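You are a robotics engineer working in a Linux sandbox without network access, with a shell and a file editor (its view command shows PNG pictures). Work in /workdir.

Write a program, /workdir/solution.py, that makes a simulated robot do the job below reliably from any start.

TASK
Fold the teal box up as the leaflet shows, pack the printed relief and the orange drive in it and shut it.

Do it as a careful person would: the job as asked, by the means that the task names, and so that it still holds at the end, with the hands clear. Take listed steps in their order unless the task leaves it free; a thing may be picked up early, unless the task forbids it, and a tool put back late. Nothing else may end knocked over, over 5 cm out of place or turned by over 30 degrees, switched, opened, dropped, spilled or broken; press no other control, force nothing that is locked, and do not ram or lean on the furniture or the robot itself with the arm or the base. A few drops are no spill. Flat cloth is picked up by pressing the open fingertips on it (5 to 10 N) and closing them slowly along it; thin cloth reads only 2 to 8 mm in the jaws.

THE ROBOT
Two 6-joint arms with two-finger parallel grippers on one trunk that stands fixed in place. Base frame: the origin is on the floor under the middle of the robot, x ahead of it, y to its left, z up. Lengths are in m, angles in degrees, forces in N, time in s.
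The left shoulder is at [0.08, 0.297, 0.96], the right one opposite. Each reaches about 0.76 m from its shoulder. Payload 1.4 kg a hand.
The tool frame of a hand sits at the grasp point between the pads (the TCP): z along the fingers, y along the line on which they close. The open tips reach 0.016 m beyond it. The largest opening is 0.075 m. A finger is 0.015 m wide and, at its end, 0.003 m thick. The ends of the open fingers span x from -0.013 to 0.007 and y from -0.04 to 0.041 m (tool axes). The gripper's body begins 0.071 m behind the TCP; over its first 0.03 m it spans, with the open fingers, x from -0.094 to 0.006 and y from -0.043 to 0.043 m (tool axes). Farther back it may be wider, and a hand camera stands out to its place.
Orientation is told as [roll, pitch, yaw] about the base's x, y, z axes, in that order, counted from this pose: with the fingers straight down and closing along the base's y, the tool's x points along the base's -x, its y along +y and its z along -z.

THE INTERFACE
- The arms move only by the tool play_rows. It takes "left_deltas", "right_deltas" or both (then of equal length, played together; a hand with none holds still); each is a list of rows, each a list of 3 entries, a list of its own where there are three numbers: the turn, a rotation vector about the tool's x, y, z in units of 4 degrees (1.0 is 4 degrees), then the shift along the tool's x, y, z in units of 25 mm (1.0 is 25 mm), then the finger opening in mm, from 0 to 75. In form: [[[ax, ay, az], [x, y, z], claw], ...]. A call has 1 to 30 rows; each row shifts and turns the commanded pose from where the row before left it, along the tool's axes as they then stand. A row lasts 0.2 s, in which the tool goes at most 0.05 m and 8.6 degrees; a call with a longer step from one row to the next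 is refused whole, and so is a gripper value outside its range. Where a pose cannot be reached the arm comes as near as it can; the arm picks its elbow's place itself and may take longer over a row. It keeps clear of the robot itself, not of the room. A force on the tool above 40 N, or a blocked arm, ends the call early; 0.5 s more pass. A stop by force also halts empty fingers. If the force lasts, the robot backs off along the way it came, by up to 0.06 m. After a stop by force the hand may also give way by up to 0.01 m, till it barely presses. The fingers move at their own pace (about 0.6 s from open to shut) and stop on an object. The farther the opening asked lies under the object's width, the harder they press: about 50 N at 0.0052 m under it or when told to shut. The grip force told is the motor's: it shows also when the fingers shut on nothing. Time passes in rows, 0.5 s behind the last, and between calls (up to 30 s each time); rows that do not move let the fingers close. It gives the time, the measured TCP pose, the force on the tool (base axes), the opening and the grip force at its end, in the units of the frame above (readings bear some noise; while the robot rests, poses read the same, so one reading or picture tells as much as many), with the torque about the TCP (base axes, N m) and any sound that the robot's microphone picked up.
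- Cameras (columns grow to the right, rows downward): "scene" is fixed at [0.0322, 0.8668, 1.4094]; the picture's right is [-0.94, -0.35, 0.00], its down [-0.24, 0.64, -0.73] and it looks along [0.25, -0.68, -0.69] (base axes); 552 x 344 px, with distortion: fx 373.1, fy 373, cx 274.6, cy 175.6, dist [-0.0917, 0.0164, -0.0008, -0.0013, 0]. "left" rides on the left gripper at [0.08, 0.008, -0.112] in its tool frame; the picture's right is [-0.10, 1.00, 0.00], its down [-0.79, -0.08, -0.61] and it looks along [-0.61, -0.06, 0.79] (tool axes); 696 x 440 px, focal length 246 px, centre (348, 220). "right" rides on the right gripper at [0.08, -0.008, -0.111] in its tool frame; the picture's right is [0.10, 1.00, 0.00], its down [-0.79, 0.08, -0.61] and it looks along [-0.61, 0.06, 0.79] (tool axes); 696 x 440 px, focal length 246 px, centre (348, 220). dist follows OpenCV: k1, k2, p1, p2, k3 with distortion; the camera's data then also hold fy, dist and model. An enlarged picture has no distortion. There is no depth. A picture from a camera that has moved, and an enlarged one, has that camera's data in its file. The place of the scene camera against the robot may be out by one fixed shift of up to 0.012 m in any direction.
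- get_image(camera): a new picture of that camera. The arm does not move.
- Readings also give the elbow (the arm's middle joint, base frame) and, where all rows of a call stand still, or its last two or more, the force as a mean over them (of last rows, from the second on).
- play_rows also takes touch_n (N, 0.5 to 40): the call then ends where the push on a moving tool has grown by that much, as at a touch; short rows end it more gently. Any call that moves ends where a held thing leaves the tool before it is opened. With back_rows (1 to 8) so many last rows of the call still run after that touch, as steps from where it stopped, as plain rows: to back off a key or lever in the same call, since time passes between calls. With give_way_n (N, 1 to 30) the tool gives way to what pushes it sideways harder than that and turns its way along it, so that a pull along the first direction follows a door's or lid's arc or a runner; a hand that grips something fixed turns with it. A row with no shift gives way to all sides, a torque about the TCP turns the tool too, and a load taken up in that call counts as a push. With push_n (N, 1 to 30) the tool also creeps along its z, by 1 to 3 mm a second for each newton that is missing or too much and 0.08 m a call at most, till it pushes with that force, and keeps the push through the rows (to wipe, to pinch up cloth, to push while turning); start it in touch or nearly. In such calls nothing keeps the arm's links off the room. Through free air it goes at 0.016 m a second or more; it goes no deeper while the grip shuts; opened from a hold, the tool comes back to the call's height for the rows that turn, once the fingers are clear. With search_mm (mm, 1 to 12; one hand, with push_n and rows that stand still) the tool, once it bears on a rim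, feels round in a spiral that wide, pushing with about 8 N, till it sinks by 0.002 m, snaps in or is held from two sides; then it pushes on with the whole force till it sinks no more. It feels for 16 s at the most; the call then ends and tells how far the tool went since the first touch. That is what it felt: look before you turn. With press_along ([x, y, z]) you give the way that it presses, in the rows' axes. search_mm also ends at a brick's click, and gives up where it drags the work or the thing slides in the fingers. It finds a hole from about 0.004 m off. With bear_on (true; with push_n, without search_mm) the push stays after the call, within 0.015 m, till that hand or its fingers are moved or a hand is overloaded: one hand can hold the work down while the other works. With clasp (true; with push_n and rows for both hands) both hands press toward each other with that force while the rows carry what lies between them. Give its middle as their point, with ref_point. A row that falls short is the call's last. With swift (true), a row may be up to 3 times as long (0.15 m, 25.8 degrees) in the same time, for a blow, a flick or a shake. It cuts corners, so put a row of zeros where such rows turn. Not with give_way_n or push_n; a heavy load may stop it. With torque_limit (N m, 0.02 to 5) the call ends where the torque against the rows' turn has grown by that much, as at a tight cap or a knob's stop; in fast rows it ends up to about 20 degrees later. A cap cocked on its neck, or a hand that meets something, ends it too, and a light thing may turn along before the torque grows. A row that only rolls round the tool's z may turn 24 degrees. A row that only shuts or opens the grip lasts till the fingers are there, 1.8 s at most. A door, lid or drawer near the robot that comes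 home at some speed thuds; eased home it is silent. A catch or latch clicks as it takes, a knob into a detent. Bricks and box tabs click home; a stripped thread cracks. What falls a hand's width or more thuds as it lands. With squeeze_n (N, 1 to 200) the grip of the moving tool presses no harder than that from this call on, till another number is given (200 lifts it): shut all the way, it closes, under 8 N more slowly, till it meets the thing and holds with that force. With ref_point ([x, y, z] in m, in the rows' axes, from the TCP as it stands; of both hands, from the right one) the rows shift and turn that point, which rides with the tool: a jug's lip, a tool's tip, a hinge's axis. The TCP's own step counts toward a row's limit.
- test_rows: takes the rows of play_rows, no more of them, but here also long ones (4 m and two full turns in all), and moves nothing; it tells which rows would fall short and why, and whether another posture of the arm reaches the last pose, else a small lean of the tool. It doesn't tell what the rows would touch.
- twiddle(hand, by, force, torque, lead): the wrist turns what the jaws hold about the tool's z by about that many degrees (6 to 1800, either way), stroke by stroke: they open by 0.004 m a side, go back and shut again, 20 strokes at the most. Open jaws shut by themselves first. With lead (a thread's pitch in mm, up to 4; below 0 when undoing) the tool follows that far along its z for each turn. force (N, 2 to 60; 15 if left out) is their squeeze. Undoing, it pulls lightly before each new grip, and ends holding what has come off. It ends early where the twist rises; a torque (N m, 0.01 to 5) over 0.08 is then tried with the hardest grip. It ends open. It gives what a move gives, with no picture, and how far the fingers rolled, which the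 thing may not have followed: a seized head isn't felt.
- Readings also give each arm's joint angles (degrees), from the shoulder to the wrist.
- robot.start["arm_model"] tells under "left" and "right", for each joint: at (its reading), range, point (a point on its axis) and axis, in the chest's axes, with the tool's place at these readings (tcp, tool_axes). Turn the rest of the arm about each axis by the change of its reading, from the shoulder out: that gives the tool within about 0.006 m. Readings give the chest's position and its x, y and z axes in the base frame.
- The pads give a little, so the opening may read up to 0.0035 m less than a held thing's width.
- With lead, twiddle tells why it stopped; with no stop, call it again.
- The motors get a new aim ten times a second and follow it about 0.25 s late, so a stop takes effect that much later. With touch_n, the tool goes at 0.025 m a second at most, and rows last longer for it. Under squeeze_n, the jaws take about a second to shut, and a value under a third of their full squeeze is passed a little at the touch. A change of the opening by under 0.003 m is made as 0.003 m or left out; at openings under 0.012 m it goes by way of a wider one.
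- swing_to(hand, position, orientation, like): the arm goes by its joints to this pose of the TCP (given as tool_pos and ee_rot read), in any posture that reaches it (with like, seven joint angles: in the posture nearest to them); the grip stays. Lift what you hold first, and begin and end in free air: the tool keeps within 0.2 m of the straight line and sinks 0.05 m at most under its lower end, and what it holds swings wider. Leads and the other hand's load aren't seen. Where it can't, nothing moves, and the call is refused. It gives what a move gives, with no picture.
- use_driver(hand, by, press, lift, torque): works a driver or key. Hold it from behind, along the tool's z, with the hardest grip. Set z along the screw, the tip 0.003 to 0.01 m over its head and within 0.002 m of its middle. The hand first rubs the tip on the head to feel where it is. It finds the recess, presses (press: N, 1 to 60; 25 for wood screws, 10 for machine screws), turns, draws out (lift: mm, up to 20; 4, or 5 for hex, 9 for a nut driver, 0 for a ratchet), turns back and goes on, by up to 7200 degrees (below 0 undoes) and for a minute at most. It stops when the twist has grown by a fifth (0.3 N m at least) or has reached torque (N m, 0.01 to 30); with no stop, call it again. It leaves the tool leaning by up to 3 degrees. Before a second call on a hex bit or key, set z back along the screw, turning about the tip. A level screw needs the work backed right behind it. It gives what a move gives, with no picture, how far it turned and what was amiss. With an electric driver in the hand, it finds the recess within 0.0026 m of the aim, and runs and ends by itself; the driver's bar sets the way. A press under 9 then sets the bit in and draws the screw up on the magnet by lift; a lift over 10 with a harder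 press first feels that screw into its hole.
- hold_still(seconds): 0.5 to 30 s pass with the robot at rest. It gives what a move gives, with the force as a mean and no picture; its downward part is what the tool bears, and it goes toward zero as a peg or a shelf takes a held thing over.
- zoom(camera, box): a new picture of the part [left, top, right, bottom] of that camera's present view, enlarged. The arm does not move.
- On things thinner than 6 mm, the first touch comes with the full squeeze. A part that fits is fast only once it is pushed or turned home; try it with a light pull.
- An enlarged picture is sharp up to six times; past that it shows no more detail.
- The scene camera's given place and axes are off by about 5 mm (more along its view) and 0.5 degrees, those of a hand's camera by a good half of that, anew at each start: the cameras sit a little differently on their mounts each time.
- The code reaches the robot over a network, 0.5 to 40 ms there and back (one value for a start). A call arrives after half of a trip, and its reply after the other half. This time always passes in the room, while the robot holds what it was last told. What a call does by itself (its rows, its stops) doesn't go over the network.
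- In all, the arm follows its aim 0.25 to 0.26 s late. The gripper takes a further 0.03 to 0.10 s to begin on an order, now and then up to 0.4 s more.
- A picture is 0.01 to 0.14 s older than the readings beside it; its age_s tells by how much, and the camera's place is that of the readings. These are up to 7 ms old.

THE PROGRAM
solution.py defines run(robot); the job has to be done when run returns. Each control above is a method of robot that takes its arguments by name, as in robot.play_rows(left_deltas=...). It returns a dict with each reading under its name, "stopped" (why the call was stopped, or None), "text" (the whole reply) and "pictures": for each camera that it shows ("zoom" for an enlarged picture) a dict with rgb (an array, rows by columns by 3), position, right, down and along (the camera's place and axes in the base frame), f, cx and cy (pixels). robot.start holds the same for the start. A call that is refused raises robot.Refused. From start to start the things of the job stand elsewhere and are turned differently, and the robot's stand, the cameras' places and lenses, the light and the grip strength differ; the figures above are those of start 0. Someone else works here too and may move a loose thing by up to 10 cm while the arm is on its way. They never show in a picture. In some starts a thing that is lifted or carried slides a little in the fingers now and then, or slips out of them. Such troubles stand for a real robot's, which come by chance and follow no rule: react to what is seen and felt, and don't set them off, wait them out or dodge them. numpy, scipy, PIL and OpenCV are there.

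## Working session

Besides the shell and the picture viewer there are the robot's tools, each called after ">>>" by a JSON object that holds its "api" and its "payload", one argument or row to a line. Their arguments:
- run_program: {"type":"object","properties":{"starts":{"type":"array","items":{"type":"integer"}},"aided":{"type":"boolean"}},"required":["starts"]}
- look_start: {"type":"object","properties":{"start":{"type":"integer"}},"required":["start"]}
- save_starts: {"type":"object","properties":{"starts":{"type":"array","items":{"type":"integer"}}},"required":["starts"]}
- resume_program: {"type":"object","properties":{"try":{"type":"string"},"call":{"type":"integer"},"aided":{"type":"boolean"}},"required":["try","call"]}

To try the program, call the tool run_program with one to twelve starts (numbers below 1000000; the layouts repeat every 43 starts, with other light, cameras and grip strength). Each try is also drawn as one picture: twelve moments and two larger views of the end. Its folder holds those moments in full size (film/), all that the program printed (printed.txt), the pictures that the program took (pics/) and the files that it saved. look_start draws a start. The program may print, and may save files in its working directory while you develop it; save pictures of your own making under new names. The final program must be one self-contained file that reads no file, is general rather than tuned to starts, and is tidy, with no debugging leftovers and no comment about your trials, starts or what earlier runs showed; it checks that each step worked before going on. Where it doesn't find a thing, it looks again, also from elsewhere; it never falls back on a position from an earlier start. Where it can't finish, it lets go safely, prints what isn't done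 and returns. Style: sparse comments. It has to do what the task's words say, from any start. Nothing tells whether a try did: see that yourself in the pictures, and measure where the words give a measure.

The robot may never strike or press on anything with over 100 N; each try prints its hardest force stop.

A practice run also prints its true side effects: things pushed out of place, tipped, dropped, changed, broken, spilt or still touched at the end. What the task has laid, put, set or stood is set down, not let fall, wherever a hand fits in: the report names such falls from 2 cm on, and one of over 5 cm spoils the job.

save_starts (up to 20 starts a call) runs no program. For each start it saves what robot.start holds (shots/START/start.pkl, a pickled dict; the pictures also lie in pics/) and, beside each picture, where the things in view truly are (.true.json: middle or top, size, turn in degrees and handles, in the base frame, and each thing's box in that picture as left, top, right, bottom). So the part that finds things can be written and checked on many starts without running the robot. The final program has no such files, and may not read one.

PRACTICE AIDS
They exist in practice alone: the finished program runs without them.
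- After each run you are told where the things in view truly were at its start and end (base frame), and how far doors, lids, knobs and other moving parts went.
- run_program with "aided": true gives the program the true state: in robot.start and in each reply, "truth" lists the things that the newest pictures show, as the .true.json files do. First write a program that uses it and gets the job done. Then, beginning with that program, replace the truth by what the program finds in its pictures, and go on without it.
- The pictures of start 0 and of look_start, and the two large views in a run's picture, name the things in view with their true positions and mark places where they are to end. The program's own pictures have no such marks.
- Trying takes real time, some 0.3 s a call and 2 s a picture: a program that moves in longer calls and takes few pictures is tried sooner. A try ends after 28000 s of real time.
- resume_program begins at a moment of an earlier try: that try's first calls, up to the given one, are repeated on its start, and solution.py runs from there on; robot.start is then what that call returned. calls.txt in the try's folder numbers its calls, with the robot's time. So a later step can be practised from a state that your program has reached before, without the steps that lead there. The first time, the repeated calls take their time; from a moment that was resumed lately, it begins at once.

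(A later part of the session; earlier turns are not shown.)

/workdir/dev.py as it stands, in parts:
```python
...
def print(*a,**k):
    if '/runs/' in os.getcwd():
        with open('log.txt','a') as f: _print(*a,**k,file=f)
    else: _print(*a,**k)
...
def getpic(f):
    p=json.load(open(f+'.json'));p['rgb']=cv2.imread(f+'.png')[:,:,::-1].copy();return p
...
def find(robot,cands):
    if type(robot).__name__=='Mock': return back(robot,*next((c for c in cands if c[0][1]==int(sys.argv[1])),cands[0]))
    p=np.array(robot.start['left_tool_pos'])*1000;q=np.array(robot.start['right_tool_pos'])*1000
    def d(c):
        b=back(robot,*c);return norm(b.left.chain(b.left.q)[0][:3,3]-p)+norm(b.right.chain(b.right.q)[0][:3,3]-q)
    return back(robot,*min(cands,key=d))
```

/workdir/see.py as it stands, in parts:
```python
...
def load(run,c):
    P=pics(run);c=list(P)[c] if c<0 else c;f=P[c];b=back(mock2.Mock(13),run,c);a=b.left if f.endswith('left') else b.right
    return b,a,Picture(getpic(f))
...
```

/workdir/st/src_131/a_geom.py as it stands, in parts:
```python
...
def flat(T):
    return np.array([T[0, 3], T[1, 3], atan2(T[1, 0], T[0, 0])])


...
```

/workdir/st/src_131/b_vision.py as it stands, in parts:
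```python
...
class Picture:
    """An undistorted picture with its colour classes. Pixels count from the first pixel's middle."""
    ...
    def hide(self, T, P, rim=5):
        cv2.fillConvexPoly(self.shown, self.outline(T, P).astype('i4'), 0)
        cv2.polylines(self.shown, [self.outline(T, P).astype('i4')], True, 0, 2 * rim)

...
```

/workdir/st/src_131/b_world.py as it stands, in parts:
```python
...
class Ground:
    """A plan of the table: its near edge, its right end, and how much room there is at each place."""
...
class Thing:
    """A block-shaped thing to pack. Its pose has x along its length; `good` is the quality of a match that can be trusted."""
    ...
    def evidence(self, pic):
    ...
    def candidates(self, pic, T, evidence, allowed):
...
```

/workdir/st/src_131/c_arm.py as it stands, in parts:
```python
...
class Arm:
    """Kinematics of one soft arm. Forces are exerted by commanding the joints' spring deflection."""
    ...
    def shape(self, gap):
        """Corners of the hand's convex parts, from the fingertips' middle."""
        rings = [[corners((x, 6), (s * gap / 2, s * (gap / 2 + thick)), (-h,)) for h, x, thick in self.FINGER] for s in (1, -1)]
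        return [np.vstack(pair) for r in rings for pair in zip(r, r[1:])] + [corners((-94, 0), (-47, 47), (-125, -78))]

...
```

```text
truly, parts that move: teal box left front ear turns from 90 (shut) to 0 (open) degrees: -0 at the start, -11.2 to 149.6 on the way, 89.5 at the end; teal box left side turns from 90 (shut) to 0 (open) degrees: 0 at the start, 0 to 141.5 on the way, 89.5 at the end; teal box front wall turns from 90 (shut) to 0 (open) degrees: -0 at the start, -0.1 to 92.4 on the way, 89.3 at the end; teal box wall top turns from 90 (shut) to 0 (open) degrees: 0 at the start, 0 to 139.4 on the way, 93.1 at the end; teal box inner wall turns from 90 (shut) to 0 (open) degrees: 0 at the start, -1.3 to 107.7 on the way, 86 at the end; teal box left back ear turns from 90 (shut) to 0 (open) degrees: 0 at the start, -11.5 to 157.4 on the way, 89.3 at the end; teal box back wall turns from 90 (shut) to 0 (open) degrees: -0 at the start, -0.4 to 90.6 on the way, 87.1 at the end; teal box right front ear turns from 90 (shut) to 0 (open) degrees: -0 at the start, -4.3 to 149.5 on the way, 89.5 at the end
Trouble: the box has slid away
Trouble: a move was cut short: stopped in row 1 (left hand): the force on the tool passed its limit at 40 N (the readings are from after the stop); the commanded pose is now the measured one
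The box is folded, packed and shut.

start 1663: the program ran to its end; ended at 1060 s after 660 calls; force stops 0; side effects: none; picture: runs/131_start1663/film.png
truly, at the start (base frame, m): teal box middle [0.439, 0.098, 0.741], turned 10.0 degrees; printed relief middle [0.344, -0.226, 0.752], turned -15.0 degrees; teal box inside top [0.438, 0.1, 0.743], turned 10.0 degrees; orange drive middle [0.579, -0.236, 0.749], turned -55.0 degrees; teal box lid flap middle [0.384, 0.403, 0.741], turned to 0.0 degrees (shut 90.0, open 0.0); teal box left lid wing middle [0.309, 0.293, 0.741], turned to 0.0 degrees (shut 90.0, open 0.0); teal box lid middle [0.401, 0.306, 0.741], turned to 0.0 degrees (shut 90.0, open 0.0); teal box right lid wing middle [0.493, 0.326, 0.741], turned to 0.0 degrees (shut 90.0, open 0.0); teal box left back ear middle [0.318, 0.186, 0.741], turned to 0.0 degrees (shut 90.0, open 0.0); teal box back wall middle [0.419, 0.205, 0.741], turned to -0.0 degrees (shut 90.0, open 0.0); teal box right back ear middle [0.521, 0.222, 0.741], turned to 0.0 degrees (shut 90.0, open 0.0)
truly, at the end (base frame, m): teal box middle [0.378, 0.129, 0.741], turned 5.0 degrees; printed relief middle [0.345, 0.127, 0.755], turned 95.0 degrees; teal box inside top [0.378, 0.13, 0.743], turned 5.0 degrees; orange drive middle [0.41, 0.13, 0.752], turned 95.0 degrees; teal box back wall middle [0.371, 0.216, 0.763], turned to 87.0 degrees (shut 90.0, open 0.0); teal box left back ear middle [0.314, 0.207, 0.763], turned to 89.3 degrees (shut 90.0, open 0.0); teal box right back ear middle [0.428, 0.216, 0.763], turned to 89.3 degrees (shut 90.0, open 0.0); teal box lid middle [0.377, 0.136, 0.785], turned to 92.7 degrees (shut 90.0, open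 0.0); teal box left lid wing middle [0.301, 0.127, 0.768], turned to 92.0 degrees (shut 90.0, open 0.0); teal box left side middle [0.296, 0.122, 0.763], turned to 89.4 degrees (shut 90.0, open 0.0); teal box right lid wing middle [0.453, 0.139, 0.768], turned to 94.8 degrees (shut 90.0, open 0.0); teal box right side middle [0.459, 0.135, 0.763], turned to 89.4 degrees (shut 90.0, open 0.0); teal box lid flap middle [0.384, 0.053, 0.768], turned to 85.2 degrees (shut 90.0, open 0.0); teal box wall top middle [0.385, 0.045, 0.784], turned to 92.4 degrees (shut 90.0, open 0.0); teal box inner wall middle [0.384, 0.049, 0.763], turned to 88.2 degrees (shut 90.0, open 0.0); teal box left front ear middle [0.33, 0.041, 0.763], turned to 89.5 degrees (shut 90.0, open 0.0)
truly, parts that move: teal box lid flap turns from 90 (shut) to 0 (open) degrees: 0 at the start, 0 to 101.1 on the way, 85.2 at the end; teal box left lid wing turns from 90 (shut) to 0 (open) degrees: 0 at the start, 0 to 156 on the way, 92 at the end; teal box lid turns from 90 (shut) to 0 (open) degrees: 0 at the start, -1.2 to 92.7 on the way, 92.7 at the end; teal box right lid wing turns from 90 (shut) to 0 (open) degrees: 0 at the start, 0 to 160.9 on the way, 94.8 at the end; teal box left back ear turns from 90 (shut) to 0 (open) degrees: 0 at the start, -30.4 to 161 on the way, 89.3 at the end; teal box back wall turns from 90 (shut) to 0 (open) degrees: -0 at the start, -5.2 to 90.7 on the way, 87 at the end; teal box right back ear turns from 90 (shut) to 0 (open) degrees: 0 at the start, -28.6 to 158.5 on the way, 89.3 at the end; teal box left side turns from 90 (shut) to 0 (open) degrees: 0 at the start, 0 to 148.7 on the way, 89.4 at the end
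The box is folded, packed and shut.

start 1712: the program ran to its end; ended at 1139 s after 701 calls; force stops 0; side effects: none; picture: runs/131_start1712/film.png
truly, at the start (base frame, m): teal box middle [0.336, 0.169, 0.741], turned 9.0 degrees; printed relief middle [0.417, -0.251, 0.752], turned -15.0 degrees; teal box inside top [0.336, 0.171, 0.743], turned 9.0 degrees; orange drive middle [0.483, -0.043, 0.749], turned -46.0 degrees; teal box back wall middle [0.318, 0.276, 0.741], turned to -0.0 degrees (shut 90.0, open 0.0); teal box left back ear middle [0.217, 0.259, 0.741], turned to 0.0 degrees (shut 90.0, open 0.0); teal box right back ear middle [0.42, 0.292, 0.741], turned to 0.0 degrees (shut 90.0, open 0.0); teal box left side middle [0.234, 0.152, 0.741], turned to 0.0 degrees (shut 90.0, open 0.0); teal box right side middle [0.438, 0.186, 0.741], turned to 0.0 degrees (shut 90.0, open 0.0); teal box lid middle [0.302, 0.378, 0.741], turned to 0.0 degrees (shut 90.0, open 0.0); teal box inner wall middle [0.362, 0.014, 0.741], turned to 0.0 degrees (shut 90.0, open 0.0); teal box front wall middle [0.354, 0.062, 0.741], turned to -0.0 degrees (shut 90.0, open 0.0); teal box left lid wing middle [0.209, 0.365, 0.741], turned to 0.0 degrees (shut 90.0, open 0.0); teal box right lid wing middle [0.393, 0.396, 0.741], turned to 0.0 degrees (shut 90.0, open 0.0); teal box wall top middle [0.358, 0.038, 0.741], turned to -0.0 degrees (shut 90.0, open 0.0); teal box left front ear middle [0.252, 0.044, 0.741], turned to -0.0 degrees (shut 90.0, open 0.0)
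truly, at the end (base frame, m): teal box middle [0.379, 0.123, 0.741], turned 1.0 degrees; printed relief middle [0.41, 0.129, 0.755], turned 90.0 degrees; teal box inside top [0.379, 0.125, 0.743], turned 1.0 degrees; orange drive middle [0.345, 0.127, 0.752], turned 90.0 degrees; teal box left back ear middle [0.321, 0.206, 0.763], turned to 89.3 degrees (shut 90.0, open 0.0); teal box back wall middle [0.378, 0.211, 0.763], turned to 87.1 degrees (shut 90.0, open 0.0); teal box right back ear middle [0.436, 0.207, 0.763], turned to 89.3 degrees (shut 90.0, open 0.0); teal box lid middle [0.379, 0.13, 0.785], turned to 92.9 degrees (shut 90.0, open 0.0); teal box left lid wing middle [0.303, 0.126, 0.768], turned to 93.7 degrees (shut 90.0, open 0.0); teal box left side middle [0.298, 0.122, 0.763], turned to 89.4 degrees (shut 90.0, open 0.0); teal box right lid wing middle [0.455, 0.128, 0.768], turned to 95.6 degrees (shut 90.0, open 0.0); teal box right side middle [0.461, 0.124, 0.763], turned to 89.4 degrees (shut 90.0, open 0.0); leaflet middle [0.665, 0.303, 0.873], turned -90.0 degrees; teal box lid flap middle [0.38, 0.047, 0.768], turned to 85.0 degrees (shut 90.0, open 0.0); teal box wall top middle [0.38, 0.04, 0.784], turned to 92.8 degrees (shut 90.0, open 0.0); teal box left front ear middle [0.326, 0.039, 0.763], turned to 89.5 degrees (shut 90.0, open 0.0)
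truly, parts that move: teal box back wall turns from 90 (shut) to 0 (open) degrees: -0 at the start, -0.5 to 90.6 on the way, 87.1 at the end; teal box left back ear turns from 90 (shut) to 0 (open) degrees: 0 at the start, -11.1 to 157.8 on the way, 89.3 at the end; teal box right back ear turns from 90 (shut) to 0 (open) degrees: 0 at the start, -23.8 to 157.2 on the way, 89.3 at the end; teal box left side turns from 90 (shut) to 0 (open) degrees: 0 at the start, 0 to 141.3 on the way, 89.4 at the end; teal box right side turns from 90 (shut) to 0 (open) degrees: 0 at the start, 0 to 146.4 on the way, 89.4 at the end; teal box lid turns from 90 (shut) to 0 (open) degrees: 0 at the start, -0.9 to 92.9 on the way, 92.9 at the end; teal box inner wall turns from 90 (shut) to 0 (open) degrees: 0 at the start, -1.3 to 107.8 on the way, 87.8 at the end; teal box front wall turns from 90 (shut) to 0 (open) degrees: -0 at the start, -0.1 to 91.4 on the way, 89.4 at the end
The box is folded, packed and shut.

start 1757: the program ran to its end; ended at 3564 s after 2509 calls; force stops 1, the hardest at 40 N; side effects: none; picture: runs/131_start1757/film.png
truly, at the start (base frame, m): teal box middle [0.277, 0.264, 0.741], turned 13.0 degrees; printed relief middle [0.309, -0.031, 0.752], turned 57.0 degrees; teal box inside top [0.277, 0.265, 0.743], turned 13.0 degrees; orange drive middle [0.572, -0.012, 0.749], turned 178.0 degrees; teal box right side middle [0.378, 0.287, 0.741], turned to 0.0 degrees (shut 90.0, open 0.0); teal box right back ear middle [0.353, 0.392, 0.741], turned to 0.0 degrees (shut 90.0, open 0.0); teal box back wall middle [0.253, 0.369, 0.741], turned to -0.0 degrees (shut 90.0, open 0.0); teal box right front ear middle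 [0.402, 0.18, 0.741], turned to -0.0 degrees (shut 90.0, open 0.0); teal box front wall middle [0.302, 0.158, 0.741], turned to -0.0 degrees (shut 90.0, open 0.0); teal box left side middle [0.177, 0.24, 0.741], turned to 0.0 degrees (shut 90.0, open 0.0); teal box right lid wing middle [0.32, 0.493, 0.741], turned to 0.0 degrees (shut 90.0, open 0.0); teal box wall top middle [0.307, 0.134, 0.741], turned to 0.0 degrees (shut 90.0, open 0.0); teal box lid middle [0.229, 0.469, 0.741], turned to 0.0 degrees (shut 90.0, open 0.0); teal box inner wall middle [0.313, 0.11, 0.741], turned to 0.0 degrees (shut 90.0, open 0.0); teal box left front ear middle [0.202, 0.133, 0.741], turned to -0.0 degrees (shut 90.0, open 0.0); leaflet middle [0.638, 0.297, 0.873], turned -77.0 degrees
truly, at the end (base frame, m): teal box middle [0.371, 0.147, 0.741], turned 0.0 degrees; printed relief middle [0.4, 0.156, 0.755], turned 91.0 degrees; teal box inside top [0.371, 0.149, 0.743], turned 0.0 degrees; orange drive middle [0.513, 0.059, 0.749], turned 167.0 degrees; teal box left lid wing middle [0.295, 0.361, 0.758], turned to 94.6 degrees (shut 90.0, open 0.0); teal box lid flap middle [0.37, 0.449, 0.756], turned to 58.2 degrees (shut 90.0, open 0.0); teal box lid middle [0.371, 0.358, 0.742], turned to -0.1 degrees (shut 90.0, open 0.0); teal box right lid wing middle [0.446, 0.361, 0.758], turned to 96.5 degrees (shut 90.0, open 0.0); teal box left back ear middle [0.314, 0.231, 0.763], turned to 89.0 degrees (shut 90.0, open 0.0); teal box back wall middle [0.371, 0.255, 0.742], turned to 0.1 degrees (shut 90.0, open 0.0); teal box right back ear middle [0.429, 0.23, 0.763], turned to 92.2 degrees (shut 90.0, open 0.0); teal box left side middle [0.289, 0.147, 0.763], turned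 to 88.7 degrees (shut 90.0, open 0.0); teal box right side middle [0.453, 0.147, 0.763], turned to 88.7 degrees (shut 90.0, open 0.0); leaflet middle [0.638, 0.297, 0.873], turned -77.0 degrees; teal box wall top middle [0.372, 0.064, 0.785], turned to 82.3 degrees (shut 90.0, open 0.0); teal box left front ear middle [0.317, 0.063, 0.764], turned to 89.5 degrees (shut 90.0, open 0.0)
truly, parts that move: teal box right side turns from 90 (shut) to 0 (open) degrees: 0 at the start, 0 to 145.2 on the way, 88.7 at the end; teal box right back ear turns from 90 (shut) to 0 (open) degrees: 0 at the start, -20.6 to 156.7 on the way, 92.2 at the end; teal box back wall turns from 90 (shut) to 0 (open) degrees: -0 at the start, -3.2 to 0.4 on the way, 0.1 at the end; teal box right front ear turns from 90 (shut) to 0 (open) degrees: -0 at the start, -20.2 to 151.9 on the way, 89.5 at the end; teal box front wall turns from 90 (shut) to 0 (open) degrees: -0 at the start, -0.2 to 90.9 on the way, 89.4 at the end; teal box left side turns from 90 (shut) to 0 (open) degrees: 0 at the start, 0 to 148.4 on the way, 88.7 at the end; teal box right lid wing turns from 90 (shut) to 0 (open) degrees: 0 at the start, 0 to 162.3 on the way, 96.5 at the end; teal box wall top turns from 90 (shut) to 0 (open) degrees: 0 at the start, -0.1 to 140.7 on the way, 82.3 at the end
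Trouble: a move was cut short: stopped in row 5 (left hand): the force on the tool passed its limit at 40 N (the readings are from after the stop); the commanded pose is now the measured one
Trouble: a move was cut short: out of reach
Trouble: the things are not in the box
Trouble: the things are not in the box
Trouble: the things are not in the box
Trouble: the things are not in the box
Trouble: the things are not in the box
Trouble: the things are not in the box
Trouble: the things are not in the box
Trouble: the things are not in the box
Not done: pack the relief and the drive; shut the lid; draw the hands back

start 1805: the program ran to its end; ended at 1197 s after 764 calls; force stops 0; side effects: none; picture: runs/131_start1805/film.png
truly, at the start (base frame, m): teal box middle [0.268, 0.194, 0.741], turned 17.0 degrees; printed relief middle [0.269, -0.057, 0.752], turned -77.0 degrees; teal box inside top [0.267, 0.196, 0.743], turned 17.0 degrees; orange drive middle [0.493, -0.017, 0.749], turned -54.0 degrees; teal box right back ear middle [0.335, 0.327, 0.741], turned to 0.0 degrees (shut 90.0, open 0.0); teal box right side middle [0.366, 0.224, 0.741], turned to 0.0 degrees (shut 90.0, open 0.0); teal box back wall middle [0.236, 0.298, 0.741], turned to -0.0 degrees (shut 90.0, open 0.0); teal box right lid wing middle [0.295, 0.426, 0.741], turned to 0.0 degrees (shut 90.0, open 0.0); teal box lid middle [0.206, 0.396, 0.741], turned to 0.0 degrees (shut 90.0, open 0.0); teal box right front ear middle [0.398, 0.118, 0.741], turned to -0.0 degrees (shut 90.0, open 0.0); teal box left side middle [0.169, 0.164, 0.741], turned to 0.0 degrees (shut 90.0, open 0.0); teal box front wall middle [0.299, 0.09, 0.741], turned to -0.0 degrees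 (shut 90.0, open 0.0); teal box wall top middle [0.306, 0.067, 0.741], turned to -0.0 degrees (shut 90.0, open 0.0); teal box left lid wing middle [0.116, 0.372, 0.741], turned to 0.0 degrees (shut 90.0, open 0.0); leaflet middle [0.615, 0.311, 0.873], turned -88.0 degrees; teal box inner wall middle [0.313, 0.043, 0.741], turned to 0.0 degrees (shut 90.0, open 0.0)
truly, at the end (base frame, m): teal box middle [0.376, 0.154, 0.741], turned 3.0 degrees; printed relief middle [0.408, 0.165, 0.755], turned -87.0 degrees; teal box inside top [0.375, 0.156, 0.743], turned 3.0 degrees; orange drive middle [0.343, 0.158, 0.752], turned -86.0 degrees; teal box left back ear middle [0.314, 0.235, 0.763], turned to 89.3 degrees (shut 90.0, open 0.0); teal box back wall middle [0.371, 0.242, 0.763], turned to 87.1 degrees (shut 90.0, open 0.0); teal box right back ear middle [0.429, 0.24, 0.763], turned to 89.3 degrees (shut 90.0, open 0.0); teal box lid middle [0.375, 0.161, 0.784], turned to 93.1 degrees (shut 90.0, open 0.0); teal box left lid wing middle [0.3, 0.155, 0.768], turned to 94.1 degrees (shut 90.0, open 0.0); teal box left side middle [0.294, 0.15, 0.763], turned to 89.9 degrees (shut 90.0, open 0.0); teal box right lid wing middle [0.451, 0.162, 0.768], turned to 93.3 degrees (shut 90.0, open 0.0); leaflet middle [0.624, 0.311, 0.873], turned -88.0 degrees; teal box right side middle [0.457, 0.158, 0.763], turned to 90.0 degrees (shut 90.0, open 0.0); teal box wall top middle [0.38, 0.071, 0.784], turned to 95.0 degrees (shut 90.0, open 0.0); teal box lid flap middle [0.379, 0.079, 0.767], turned to 86.3 degrees (shut 90.0, open 0.0); teal box left front ear middle [0.325, 0.068, 0.763], turned to 89.5 degrees (shut 90.0, open 0.0)
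truly, parts that move: teal box right back ear turns from 90 (shut) to 0 (open) degrees: 0 at the start, -30.5 to 159.6 on the way, 89.3 at the end; teal box right side turns from 90 (shut) to 0 (open) degrees: 0 at the start, 0 to 148.9 on the way, 90 at the end; teal box back wall turns from 90 (shut) to 0 (open) degrees: -0 at the start, -0.4 to 90.6 on the way, 87.1 at the end; teal box right lid wing turns from 90 (shut) to 0 (open) degrees: 0 at the start, -0.2 to 157.5 on the way, 93.3 at the end; teal box lid turns from 90 (shut) to 0 (open) degrees: 0 at the start, -0.9 to 93.1 on the way, 93.1 at the end; teal box right front ear turns from 90 (shut) to 0 (open) degrees: -0 at the start, -29.9 to 149.9 on the way, 89.5 at the end; teal box left side turns from 90 (shut) to 0 (open) degrees: 0 at the start, 0 to 147.5 on the way, 89.9 at the end; teal box front wall turns from 90 (shut) to 0 (open) degrees: -0 at the start, -0.1 to 90.9 on the way, 89.4 at the end
Trouble: a move was cut short: out of reach
Trouble: a move was cut short: out of reach
The box is folded, packed and shut.
```

```bash
cd /workdir; cat src/e_things.py; sed -n '/def clear/,/^    def [a-z]*(/p' src/f_stage.py; sed -n '1150,1175p' runs/131_start1757/calls.txt | tr '\n' ';'; ls runs/131_start1348/pics | tr '\n' ' ' | sed 's/[0-9]*_[a-z]*.json //g'
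```

```text
from d_eyes import *


class Handler(Watcher):
    """Finds, shifts and carries the things to pack."""

    def __init__(self, robot):
        super().__init__(robot)
        self.things = [Thing('relief', (118, 52, 16), 0.76), Thing('drive', (95, 52, 18), 0.6)]

    def note(self, *words):
        pass

    def lift(self, arm, height, gap=None):
        self.go(arm, aim(arm.goal, gap), raised(arm.goal, max(TABLE + height - arm.goal[2, 3], 1)))

    def lookouts(self):
        spots = ((330, -210, 0, 0), (400, -130, 22, -35), (390, -260, 22, 35), (290, -60, -6, 0), (290, -340, -6, 0),
                 (370, 60, 15, 0), (470, -200, 30, 0))
        return [self.facing(self.right, np.array([x, y, TABLE + 200]), lean, turn) for x, y, lean, turn in spots]

    def spy(self, thing, pic, eye, share=0.9):
        """Looks for the thing in one picture; true if it was seen clearly."""
        x, y = Ground.GRID[..., 0], Ground.GRID[..., 1]
        found = thing.find(pic, eye, (x > self.ground.edge) & (y > self.ground.end) & (x < 820) & (self.ground.field > -30))
        self.note(None, thing, found)
        if not found:
            return False
        quality, seen, P = found
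        sure = quality > thing.good - 0.04 * self.setbacks and seen > share
        if sure or thing.pose is None or quality * seen > thing.belief:
            inside = self.angle('front') > 80 and np.abs(apply(inv(self.box), P[:3, 3])[:2]).max() < 80
            thing.pose, thing.belief = raised(P, 3 * inside), 1 if sure else quality * seen
        return sure and norm((P - eye)[:3, 3]) < 520

    def search(self, things):
        arm, missing = self.right, list(things)
        self.lift(arm, 150, 75)
        for T in self.lookouts():
            if missing:
                self.travel(arm, T, 75)
                pic = self.picture(arm)
                missing = [thing for thing in missing if not self.spy(thing, pic, arm.eye())]
        for thing in missing:
            if thing.pose is None:
                raise Trouble('the %s is not to be seen' % thing.name)

    def survey(self):
        """Maps the table and finds the things on it."""
        for T in self.lookouts()[:2]:
            self.travel(self.right, T, 75)
            self.picture(self.right)
        views, self.views = [(pic, arm.eye(q)) for pic, arm, q in self.views], []
        self.ground = Ground(views, self.box)
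        self.search([thing for thing in self.things if not any(self.spy(thing, *view) for view in views[:-3:-1])])
        self.ground.chart(self.things)

    def locate(self, thing):
        """Takes a close look at the thing, and searches for it if it has gone."""
        arm = self.right
        for attempt in range(3):
            p = thing.pose[:3, 3]
            out = unit((p - arm.pivots[0]) * [1, 1, 0])
            views = [self.facing(arm, p - back * out + 130 * Z, lean, 25 * attempt)
                     for back, lean in ((0, 0), (-30, -8), (-60, -20), (40, 12), (90, 25), (140, 35), (200, 40))]
            self.lift(arm, 110, 75)
            self.travel(arm, next((T for T in views if arm.margin(T) > 5), views[-1]), 75)
            if self.spy(thing, self.picture(arm), arm.eye(), 0.75):
                return
            thing.pose = None
            self.search([thing])
        raise Trouble('the %s is not to be made out' % thing.name)

    def card(self, B=None):
        return apply(self.box if B is None else B, CARD.place(CARD.frames(self.angles), slice(None, None, 3)))

    def others(self, thing):
        return np.vstack([apply(other.pose, other.points) for other in self.things if other is not thing])

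    def fits(self, thing, T, gap):
        """Whether the right hand has room at this pose."""
        arm, card = self.right, self.card()
        near = np.vstack([self.others(thing), card[card[:, 2] > TABLE + 8]])
        hand = apply(T, np.vstack(arm.shape(gap) + [[80, 0, -128]]))
        room = self.ground.room(hand) - min(self.ground.room(apply(thing.pose, thing.corners)), 8)
        return arm.clearance(T, gap, near) > 2 and room > -4 * self.setbacks and hand[-1, 2] > TABLE + 45

    def grip(self, P, lean):
        return P @ pose([4 * sin(lean), 0, 6.5 + 4 * sin(lean)], rpy(0, -lean, 0))

    def grips(self, P, lean):
        """The reachable ones of the two ways to hold a thing across its width."""
        options = [self.grip(P @ pose(R=rot(Z, turn)), lean) for turn in (0, 180)]
        return [T for T in options if self.right.margin(T, raised(T, 65), T @ pose(-60 * Z)) > 7]

    def carry(self, thing, targets, leans, height):
        """Brings the thing to the first target that can be reached. None if there is none."""
        picks = [(lean, T, gap) for gap in (75, 63) for lean in np.roll(leans, -(self.setbacks // 2))
                 for T in self.grips(thing.pose, lean)
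                 if self.fits(thing, T, gap) and self.right.margin(raised(T @ pose(-60 * Z), 35)) > -20]
        plan = next(((*pick, G) for Q in targets for pick in picks
                     for G in self.grips(Q, pick[0]) if self.fits(thing, G, 52)), None)
        if plan is None:
            return None
        lean, T, gap, G = plan
        if self.take(thing, T, gap, lean):
            self.bring(G, lean, height)
            thing.pose = G @ inv(self.grip(np.eye(4), lean))
            self.put(G)
        return True

    def take(self, thing, T, gap, lean):
        arm, before = self.right, thing.pose
        self.travel(arm, raised(T @ pose(-60 * Z), 35), 75)
        self.go(arm, T @ pose(-60 * Z))
        if not thing.boxed():
            if not self.spy(thing, self.picture(arm), arm.eye(), 0.55):
                return False
            along, across, yaw = flat(inv(before) @ thing.pose)
            if abs(along) > 25 or abs(across) > 15 or abs(wrap(yaw, 180)) > 15:
                return False
            T = before @ pose(across * Y, rot(Z, wrap(yaw, 180))) @ inv(before) @ T
        self.go(arm, aim(T @ pose(-32 * Z), gap))
        self.settle(arm)
        self.go(arm, T, T, pace=7)
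        if arm.miss()[2] < 6:
            self.go(arm, aim(T, 55), *[aim(T, 40)] * 5, squeeze_n=40)
            if 45 < arm.opening < 56:
                self.held = T, lean
                return True
        self.go(arm, *[aim(T, gap)] * 3, T @ pose(-60 * Z))
        return False

    def bring(self, G, lean, height):
        """Carries the held thing level and low to above G."""
        arm, tilt = self.right, rpy(0, -lean, 0)
        self.go(arm, raised(arm.goal, max(G[2, 3] + height - arm.goal[2, 3], 1)), pace=15)
        way = [pose([*P[:2, 3], G[2, 3] + height], rot(Z, atan2(-P[0, 1], P[1, 1])) @ tilt)
               for P in self.route(arm, raised(G, height))]
        self.go(arm, *way, pace=25)
        self.settle(arm)
        if not 45 < arm.opening < 56:
            raise Trouble('a thing slipped from the fingers')

    def put(self, G):
        arm = self.right
        self.go(arm, raised(G, 12), pace=10)
        if arm.miss()[2] > 9:
            raise Trouble('a thing met something on its way down')
        self.go(arm, raised(G, -3), raised(G, -3), pace=4)
        self.held = None
        self.go(arm, *[aim(raised(G, -1), 58)] * 4, raised(G, 25), pace=8)
        self.go(arm, raised(G, 70), aim(raised(G, 100), 75))

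    def slide(self, arm, path, gap, press):
        """Presses on something with the fingertips and takes it along."""
        T, G = path[0], path[-1]
        self.travel(arm, raised(T, 75), gap)
        self.go(arm, raised(T, 10))
        self.settle(arm, 3)
        self.go(arm, raised(T, -3), aim(T, gap, -press * Z), pace=4)
        before, lead = arm.tip(), np.zeros(3)

        def toward(P, way):
            return aim(P, gap, 0.33 * press * way / max(norm(way), 3) - press * Z)

        def short():
            return (G - T - arm.tip() + before)[:3, 3] * [1, 1, 0]

        self.go(arm, toward(T, (path[1] - T)[:3, 3]), *[toward(B, (B - A)[:3, 3]) for A, B in zip(path, path[1:])])
        for _ in range(3):
            if norm(short()) > 4:
                lead += 0.7 * short()
                self.go(arm, toward(pose(lead) @ G, short()))
        G = pose(-short()) @ G
        self.go(arm, aim(G, gap, -press * Z), G, raised(G, 110))

    def pull(self, thing, targets):
        """Slides a thing that can't be gripped where it lies."""
        arm, P = self.right, thing.pose

        def swept(Q):
            return min(thing.distance(pose(p, P[:3, :3]), self.others(thing)) for p in np.linspace(P, Q, 12)[2:, :3, 3])

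        for Q in sorted(targets[:40], key=lambda Q: swept(Q) < 3)[:4]:
            for lean, turn in ((0, 0), (20, 0), (-15, 0), (-15, 45), (-28, 0), *itertools.product((32, 45, 56), (90, -90))):
                T = self.facing(arm, P[:3, 3] + (thing.size[2] + 2 * sin(abs(lean))) * Z, lean, turn)
                steps = np.linspace(0, 1, int(norm((Q - P)[:3, 3]) / 12) + 2)
                path = [self.facing(arm, T[:3, 3] + t * (Q - P)[:3, 3], max(lean, lean * (1 - t)), turn) for t in steps]
                margin = arm.margin(*[aim(K, 0, -7 * Z) for K in (T, path[-1])], raised(T, 75))
                if margin > 6 - self.setbacks and self.fits(thing, T, 0):
                    self.slide(arm, path, 0, 7)
                    thing.pose = pose(Q[:3, 3], P[:3, :3])
                    return
        raise Trouble('the %s is out of reach' % thing.name)

    def in_way(self, thing, P, boxes, spare=0):
        """Whether a thing at P would hinder the box on its way through these poses, or the work at the last."""
        u, v, _ = np.abs(apply(inv(boxes[-1]), apply(P, thing.points))).T - spare
        if self.angle('front') < 80 and ((u < 138) & (v < 200) | (u < 55) & (v < 238)).any():
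            return True
        gaps = [thing.distance(P, self.card(B)) for B in boxes]
        return min(gaps) < (spare or min(gaps[0], 3) - 4)

    def shelves(self, thing, boxes):
        """Free places on the table from which the thing can be packed, the handiest first."""
        places = sorted(corners(range(310, 520, 20), range(-400, -40, 20), (90, 50, 130)),
                        key=lambda p: norm((p - [400, -190, 90]) * [1, 1, 0.7]))
        found, others = [], self.others(thing)
        for Q in (planar(*p) for p in places):
            P = apply(Q, thing.corners)
            room = min(self.ground.room(P) - 15, self.ground.support(P), thing.distance(Q, others) - 18)
            if room > 12 - 3 * self.setbacks and not self.in_way(thing, Q, boxes, 12) and self.grips(Q, 30):
                found.append(Q)
            if len(found) == 25:
                break
        return found

    def shift_aside(self, thing, boxes):
        targets = self.shelves(thing, boxes)
        if not targets:
            raise Trouble('there is no room for the %s' % thing.name)
        if not self.carry(thing, targets, (10, 0, 20, 30, 38), 58 if self.angles else 36):
            self.pull(thing, targets)
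        self.locate(thing)

    def clear(self, boxes):
        for thing in sorted(self.things, key=lambda thing: thing.pose[0, 3]):
            if not thing.boxed() and self.in_way(thing, thing.pose, boxes):
                self.park(self.left)
                self.locate(thing)
                for _ in range(4):
                    if self.in_way(thing, thing.pose, boxes):
                        self.shift_aside(thing, boxes)
1150 1716.0 s play_rows;1151 1717.1 s hold_still;1152 1717.1 s get_image;1153 1719.8 s play_rows;1154 1720.8 s play_rows;1155 1721.5 s play_rows;1156 1722.5 s hold_still;1157 1722.6 s get_image;1158 1723.8 s play_rows;1159 1728.4 s play_rows;1160 1729.4 s play_rows;1161 1731.7 s play_rows;1162 1732.8 s hold_still;1163 1732.8 s get_image;1164 1733.9 s hold_still;1165 1734.0 s get_image;1166 1736.5 s play_rows;1167 1737.5 s play_rows;1168 1738.4 s play_rows;1169 1742.4 s play_rows;1170 1743.5 s hold_still;1171 1743.5 s get_image;1172 1746.0 s play_rows;1173 1746.8 s play_rows;1174 1747.8 s hold_still;1175 1747.8 s get_image;000_left.png 000_right.png 000_scene.png 004_left.png 008_left.png 011_left.png 015_left.png 018_left.png 024_right.png 027_right.png 031_right.png 034_right.png 038_right.png 042_right.png 045_right.png 052_right.png 057_right.png 062_right.png 067_right.png 070_right.png 075_right.png 079_right.png 083_right.png 088_right.png 092_right.png 096_right.png 107_left.png 113_right.png 118_right.png 122_right.png 127_right.png 131_right.png 135_right.png 140_right.png 143_right.png 148_right.png 152_right.png 156_right.png 166_left.png 172_right.png 176_right.png 194_left.png 201_right.png 205_right.png 210_right.png 215_right.png 219_right.png 223_right.png 233_left.png 239_right.png 243_right.png 247_right.png 251_right.png 256_right.png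 260_right.png 270_left.png 275_right.png 279_right.png 284_right.png 288_right.png 292_right.png 296_right.png 306_left.png 311_right.png 316_right.png 320_right.png 324_right.png 328_right.png 333_right.png 342_left.png 348_right.png 352_right.png 356_right.png 360_right.png 364_right.png 368_right.png 
```

```bash
cd /workdir && sed -n '/^class Thing/,/^class /p' src/b_world.py; python3 - <<'EOF'
import cv2,glob,numpy as np
f=sorted(glob.glob('runs/131_start1348/pics/*right.png'));g=sorted(glob.glob('runs/131_start1757/pics/*right.png'))
s=[f[-1],f[-2],f[-3],g[-1],g[-2],g[-3]];print(s)
a=[cv2.resize(cv2.imread(x),(580,367)) for x in s]
cv2.imwrite('v/m.png',np.vstack([np.hstack(a[:3]),np.hstack(a[3:])]))
EOF
```

```text
class Thing:
    """A block-shaped thing to pack. Its pose has x along its length; `good` is the quality of a match that can be trusted."""

    def __init__(self, name, size, good):
        self.name, self.size, self.good, self.pose, self.belief = name, size, good, None, 0
        length, width, height = size
        self.corners = corners((-length / 2, length / 2), (-width / 2, width / 2), (0, height))
        self.points = corners(np.linspace(-0.5, 0.5, 13) * length, np.linspace(-0.5, 0.5, 7) * width, (0, height + 5))

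    def boxed(self):
        return self.pose[2, 3] > TABLE + 1

    def distance(self, T, P):
        return (np.abs(apply(inv(T), P)[:, :2]) - np.array(self.size[:2]) / 2).max(1).min()

    def evidence(self, pic):
        own = pic.orange
        if self.name == 'drive':
            labels = cv2.connectedComponents(own.astype('u1'))[1]
            filled = np.zeros(own.shape, 'u1')
            for k in np.where(np.bincount(labels.ravel()) > 40)[0][1:]:
                cv2.fillConvexPoly(filled, cv2.convexHull(np.argwhere(labels == k)[:, ::-1].astype('i4')), 1)
            own = own | (filled > 0) & ~pic.wood & (pic.teal < 0.5)
        else:
            own = ~(pic.wood | pic.orange | (pic.teal > 0.5))
        return (2 * own.astype('f4') - 1) * pic.shown

    def candidates(self, pic, T, evidence, allowed):
        plan = sample(evidence, pic.project(T, Ground.GRID + self.size[2] / 2 * Z)).astype('f4')
        yaws, scores = np.arange(0, 180, 15), []
        for yaw in yaws:
            shape = np.zeros((41, 41), 'u1')
            px = (self.corners @ rot(Z, yaw).T)[:, 1::-1] / Ground.CELL + 20
            cv2.fillConvexPoly(shape, cv2.convexHull(np.int32(16 * px)), 1, shift=4)
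            pattern = 2 * shape.astype('f4') - cv2.dilate(shape, np.ones((7, 7), 'u1'))
            scores.append(cv2.filter2D(plan, -1, pattern) / np.abs(pattern).sum())
        best = np.max(scores, 0) * allowed
        for _ in range(4):
            i, j = np.unravel_index(best.argmax(), best.shape)
            if best[i, j] > 0.3:
                yield np.r_[Ground.GRID[i, j, :2], yaws[np.argmax(scores, 0)[i, j]]]
                best[max(i - 10, 0):i + 11, max(j - 10, 0):j + 11] = 0

    def find(self, pic, T, allowed, floor=0):
        """The best match of the thing's silhouette: its quality, the share of it in view, and its pose."""
        evidence, found = self.evidence(pic), []

        def cover(p, grow=1.0):
            px = pic.outline(T, apply(raised(planar(*p), floor), self.corners * [(1 + grow) / 2, grow, 1]))
            low = np.clip(px.min(0), 0, 2000).astype(int)
            part = evidence[low[1]:max(int(px[:, 1].max()) + 2, 0), low[0]:max(int(px[:, 0].max()) + 2, 0)]
            mask = np.zeros(part.shape, 'u1')
            if part.size:
                cv2.fillConvexPoly(mask, np.int32(16 * (px - low)), 1, shift=4)
            return np.array([part[mask > 0].sum(), np.abs(part[mask > 0]).sum(), cv2.contourArea(px)])

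        for p in self.candidates(pic, T, evidence, allowed):
            for step in (6, 6, 4, 4, 2, 2, 1, 1):
                p = max((p + step * d for d in corners(*[(0, -1, 1)] * 3)), key=lambda q: cover(q)[0])
            inner, ring = cover(p), cover(p, 1.5) - cover(p, 1.15)
            quality = (inner[0] / (inner[1] + 1) - ring[0] / (ring[1] + 1)) / 2
            if inner[1] > max(0.5 * inner[2], 120):
                found.append((quality, min(inner[1] / inner[2], 1), raised(planar(*p), floor)))
        return max((f for f in found if f[0] > 0.6), key=lambda f: f[0], default=None)
['runs/131_start1348/pics/368_right.png', 'runs/131_start1348/pics/364_right.png', 'runs/131_start1348/pics/360_right.png', 'runs/131_start1757/pics/997_right.png', 'runs/131_start1757/pics/993_right.png', 'runs/131_start1757/pics/977_right.png']
```

View /workdir/v/m.png

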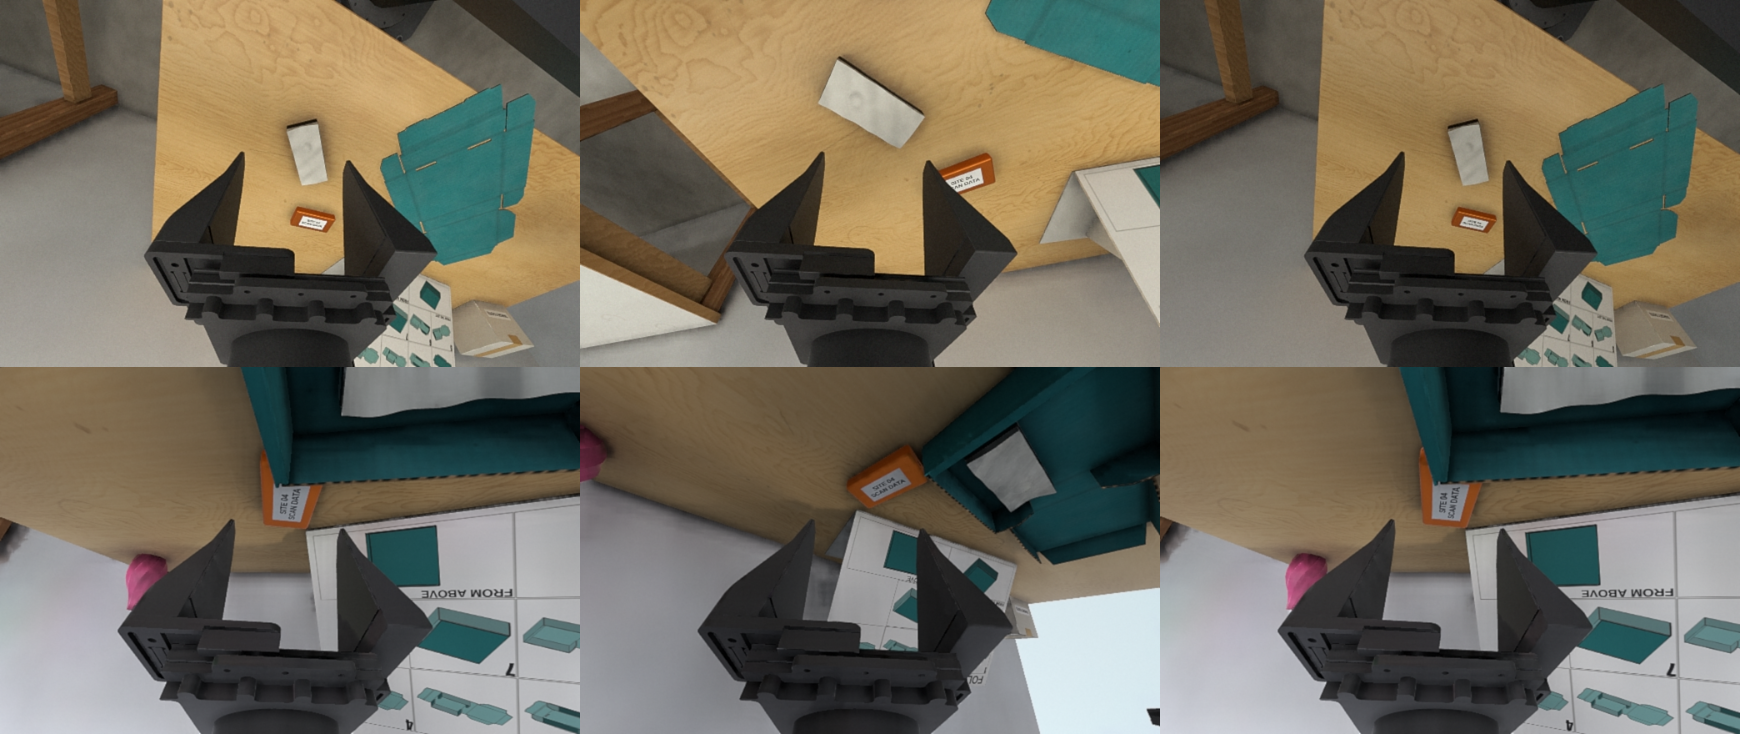

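```bash
cd /workdir && grep -n "wood" src/b_vision.py; sed -n '/^class Picture/,/def hide/p' src/b_vision.py | head -50; python3 - <<'EOF'
import sys;sys.path.insert(0,'/workdir')
from dev import *
o=[]
for n in ('364','368','356','348'):
    pic=Picture(getpic('runs/131_start1348/pics/%s_right'%n));t=Thing('relief',(118,52,16),.76)
    f=t.find(pic,pic.T,norm(Ground.GRID[...,:2]-[404,-143],axis=2)<70);print(n,f and (round(f[0],2),round(f[1],2),flat(f[2])))
    g=t.find(pic,pic.T,np.ones(Ground.GRID.shape[:2],bool));print(n,'all',g and (round(g[0],2),round(g[1],2),flat(g[2])))
    o.append(cv2.resize(((t.evidence(pic)+1)*127).astype('u1'),(464,293)))
cv2.imwrite('v/m.png',np.vstack([np.hstack(o[:2]),np.hstack(o[2:])]))
EOF
```

```text
26:        """Tells wood and orange from the rest, by their tint against the table's."""
33:        self.wood = (red > -0.22) & (red + yellow > -0.27) & (yellow > -0.22) & (g > 0.27) & ~self.orange
class Picture:
    """An undistorted picture with its colour classes. Pixels count from the first pixel's middle."""

    def __init__(self, data):
        self.f = np.array([data['f'], data.get('fy', data['f'])])
        self.c = np.array([data['cx'], data['cy']]) - 0.5
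        rgb = np.ascontiguousarray(data['rgb'])
        if data.get('dist') is not None:
            K = np.array([[self.f[0], 0, self.c[0]], [0, self.f[1], self.c[1]], [0, 0, 1]])
            rgb = cv2.undistort(rgb, K, np.array(data['dist'], float))
        axes = np.array([data['right'], data['down'], data['along']]).T
        self.T = pose(1000 * np.array(data['position']), Rotation.from_matrix(axes).as_matrix())
        self.rgb, self.shown = rgb, np.ones(rgb.shape[:2], 'f4')
        r, g, b = cv2.split(cv2.GaussianBlur(rgb.astype('f4'), (0, 0), 0.5))
        self.level = 0.5 * (g + b) - 0.72 * r
        self.teal = np.clip((np.minimum(g, 1.25 * b) - r) / (g + r + 20) / 0.16 - 0.45, 0, 1)
        grey = (self.teal < 0.5) & (r - b < 0.12 * (r + b) + 6) & (r < 105)
        robot = cv2.morphologyEx(grey.astype('u1'), cv2.MORPH_OPEN, np.ones((5, 5), 'u1'))
        self.clear = 1 - cv2.dilate(robot, np.ones((3, 3), 'u1')).astype('f4')
        self.sort()

    def sort(self):
        """Tells wood and orange from the rest, by their tint against the table's."""
        r, g, b = cv2.split(cv2.GaussianBlur(self.rgb.astype('f4'), (0, 0), 0.8) + 6)
        red, yellow = np.log(r / g), np.log(g / b)
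        likely = (red > 0.02) & (red < 0.42) & (yellow > 0.27) & (yellow < 0.75) & (g > 45)
        if likely.any():
            red, yellow, g = red - np.median(red[likely]), yellow - np.median(yellow[likely]), g / np.median(g[likely])
        self.orange = ((red > 0.25) & (yellow > 0.08) | (red > 0.05) & (yellow > 0.3)) & (g > 0.15)
        self.wood = (red > -0.22) & (red + yellow > -0.27) & (yellow > -0.22) & (g > 0.27) & ~self.orange

    def outline(self, T, P):
        return cv2.convexHull(np.clip(self.project(T, P), -3000, 3000).astype('f4'))[:, 0]

    def hide(self, T, P, rim=5):
364 (np.float64(0.94), 1, array([ 410., -141.,   33.]))
364 all (np.float64(0.94), 1, array([ 410., -141.,   33.]))
368 (np.float64(0.95), 1, array([ 409., -148.,   34.]))
368 all (np.float64(0.95), 1, array([ 409., -148.,   34.]))
356 (np.float64(0.95), 1, array([ 406., -138.,   34.]))
356 all (np.float64(0.95), 1, array([ 406., -138.,   34.]))
348 (np.float64(0.97), 1, array([ 403., -137.,   34.]))
348 all (np.float64(0.97), 1, array([ 403., -137.,   34.]))
```

View /workdir/v/m.png

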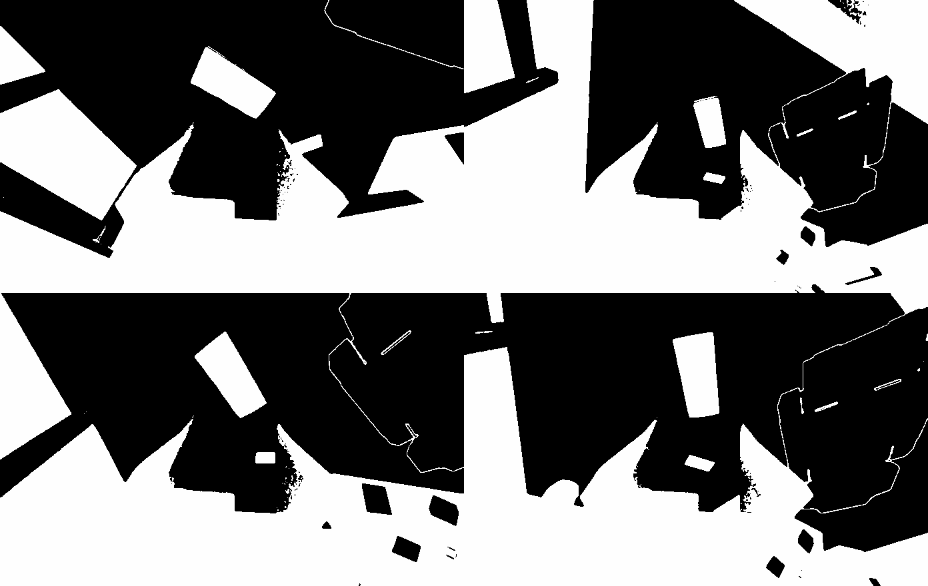

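```bash
cd /workdir && sed -n '/def hide/,/^    def [a-z]*(/p' src/b_vision.py; python3 - <<'EOF'
import sys;sys.path.insert(0,'/workdir')
from dev import *
st=pickle.load(open('shots/15/start.pkl','rb'));arm=Arm(st,'right')
import builtins
for n in ('348','352','356','364','368','045','052','057'):
    pic=Picture(getpic('runs/131_start1348/pics/%s_right'%n));t=Thing('relief',(118,52,16),.76)
    for part in arm.shape(75): pic.hide(inv(arm.TIP)@arm.mount,part)
    x,y=Ground.GRID[...,0],Ground.GRID[...,1]
    g=t.find(pic,pic.T,(x>170)&(y>-450)&(x<820));ev=t.evidence(pic)
    print(n,g and (round(g[0],2),round(g[1],2),flat(g[2])),[np.round(c) for c in t.candidates(pic,pic.T,ev,(x>170)&(y>-450)&(x<820))])
EOF
sed -n '/^class Ground/,/^class /p' src/b_world.py | head -80
```

```text
    def hide(self, T, P, rim=5):
        cv2.fillConvexPoly(self.shown, self.outline(T, P).astype('i4'), 0)
        cv2.polylines(self.shown, [self.outline(T, P).astype('i4')], True, 0, 2 * rim)

    def project(self, T, P):
348 (np.float64(0.97), 1, array([ 403., -137.,   34.])) [array([ 405., -135.,   30.]), array([725., 500.,  45.]), array([765., 710.,  90.]), array([770., 575.,  45.])]
352 (np.float64(0.95), 1, array([ 409., -148.,   34.])) [array([ 410., -150.,   30.]), array([735., 480.,  45.]), array([190., -70.,  90.]), array([770., 695.,  90.])]
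356 (np.float64(0.95), 1, array([ 406., -138.,   34.])) [array([ 410., -135.,   30.]), array([ 420., -445.,    0.]), array([ 550., -435.,  120.]), array([690., 325.,  75.])]
364 (np.float64(0.94), 1, array([ 410., -141.,   33.])) [array([ 410., -140.,   30.]), array([ 360., -415.,    0.]), array([685., 110., 165.]), array([750., 100., 165.])]
368 (np.float64(0.95), 1, array([ 409., -148.,   34.])) [array([ 410., -150.,   30.]), array([730., 475.,  45.]), array([190., -85.,  90.]), array([775., 530.,  45.])]
045 (np.float64(0.98), 1, array([444., -50., 160.])) [array([445., -50., 165.]), array([ 810., -325.,  165.]), array([795., 615.,  45.]), array([660., 160.,  75.])]
052 (np.float64(0.97), 1, array([441., -48., 160.])) [array([445., -45., 165.]), array([ 805., -325.,  150.]), array([680., 120., 165.]), array([750., 105., 165.])]
057 (np.float64(0.96), 1, array([445., -50., 160.])) [array([450., -50., 165.]), array([725., 330.,  30.]), array([660., 160.,  75.]), array([ 715., -175.,   75.])]
class Ground:
    """A plan of the table: its near edge, its right end, and how much room there is at each place."""
    CELL, CORNER = 5.0, np.array([50, -700])
    GRID = np.dstack([*(CORNER[:, None, None] + CELL * np.mgrid[:180, :290]), np.full((180, 290), TABLE)])

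    def __init__(self, views, box):
        seen = wood = 0
        for pic, T in views:
            px = pic.project(T, self.GRID)
            near = 1 / (1 + (norm(self.GRID - T[:3, 3], axis=2) / 350) ** 4)
            seen, wood = seen + near * sample(pic.shown, px), wood + near * sample(pic.shown * pic.wood, px)
        card = np.zeros(self.GRID.shape[:2], 'u1')
        for outline in CARD.outlines({}):
            cv2.fillConvexPoly(card, np.int32(self.cells(apply(box, outline)) + 0.5), 1)
        wood, known = wood > 0.55 * seen + 1e-3, (seen > 1e-2) & (card == 0)
        x, y = self.GRID[..., 0], self.GRID[..., 1]

        def begin(region, axis):
            share = (wood & region).sum(axis) / ((known & region).sum(axis) + 5)
            return np.argmax(np.convolve(share > 0.6, np.ones(10), 'valid') > 9)

        self.edge = x[begin((y > -250) & (y < 450), 1), 0]
        self.end = y[0, begin((x > self.edge + 30) & (x < self.edge + 220), 0)]
        self.taken = np.uint8(~wood & (cv2.dilate(card, np.ones((3, 3), 'u1')) == 0)
                              & (x > self.edge + 120) & (y > self.end + 30))
        self.chart([])

    def chart(self, things):
        """What is large, and neither table nor one of the things, is in the way."""
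        for thing in things:
            cv2.fillConvexPoly(self.taken, cv2.convexHull(np.int32(self.cells(apply(thing.pose, thing.corners)) + 0.5)), 0)
        disc = cv2.getStructuringElement(cv2.MORPH_ELLIPSE, (19, 19))
        blocked = cv2.dilate(cv2.morphologyEx(self.taken, cv2.MORPH_OPEN, disc), np.ones((7, 7), 'u1')) & self.taken
        self.field = self.CELL * (cv2.distanceTransform(1 - blocked, cv2.DIST_L2, 5)
                                  - cv2.distanceTransform(blocked, cv2.DIST_L2, 5))

    def cells(self, P):
        return ((np.asarray(P)[..., :2] - self.CORNER) / self.CELL)[..., ::-1]

    def room(self, P):
        """Distance to the leaflet, which leans away."""
        return (sample(self.field, self.cells(P), 200) + 0.4 * (P[:, 2] - TABLE)).min()

    def support(self, P):
        return (P[:, :2] - [self.edge, self.end]).min()


class Thing:
```

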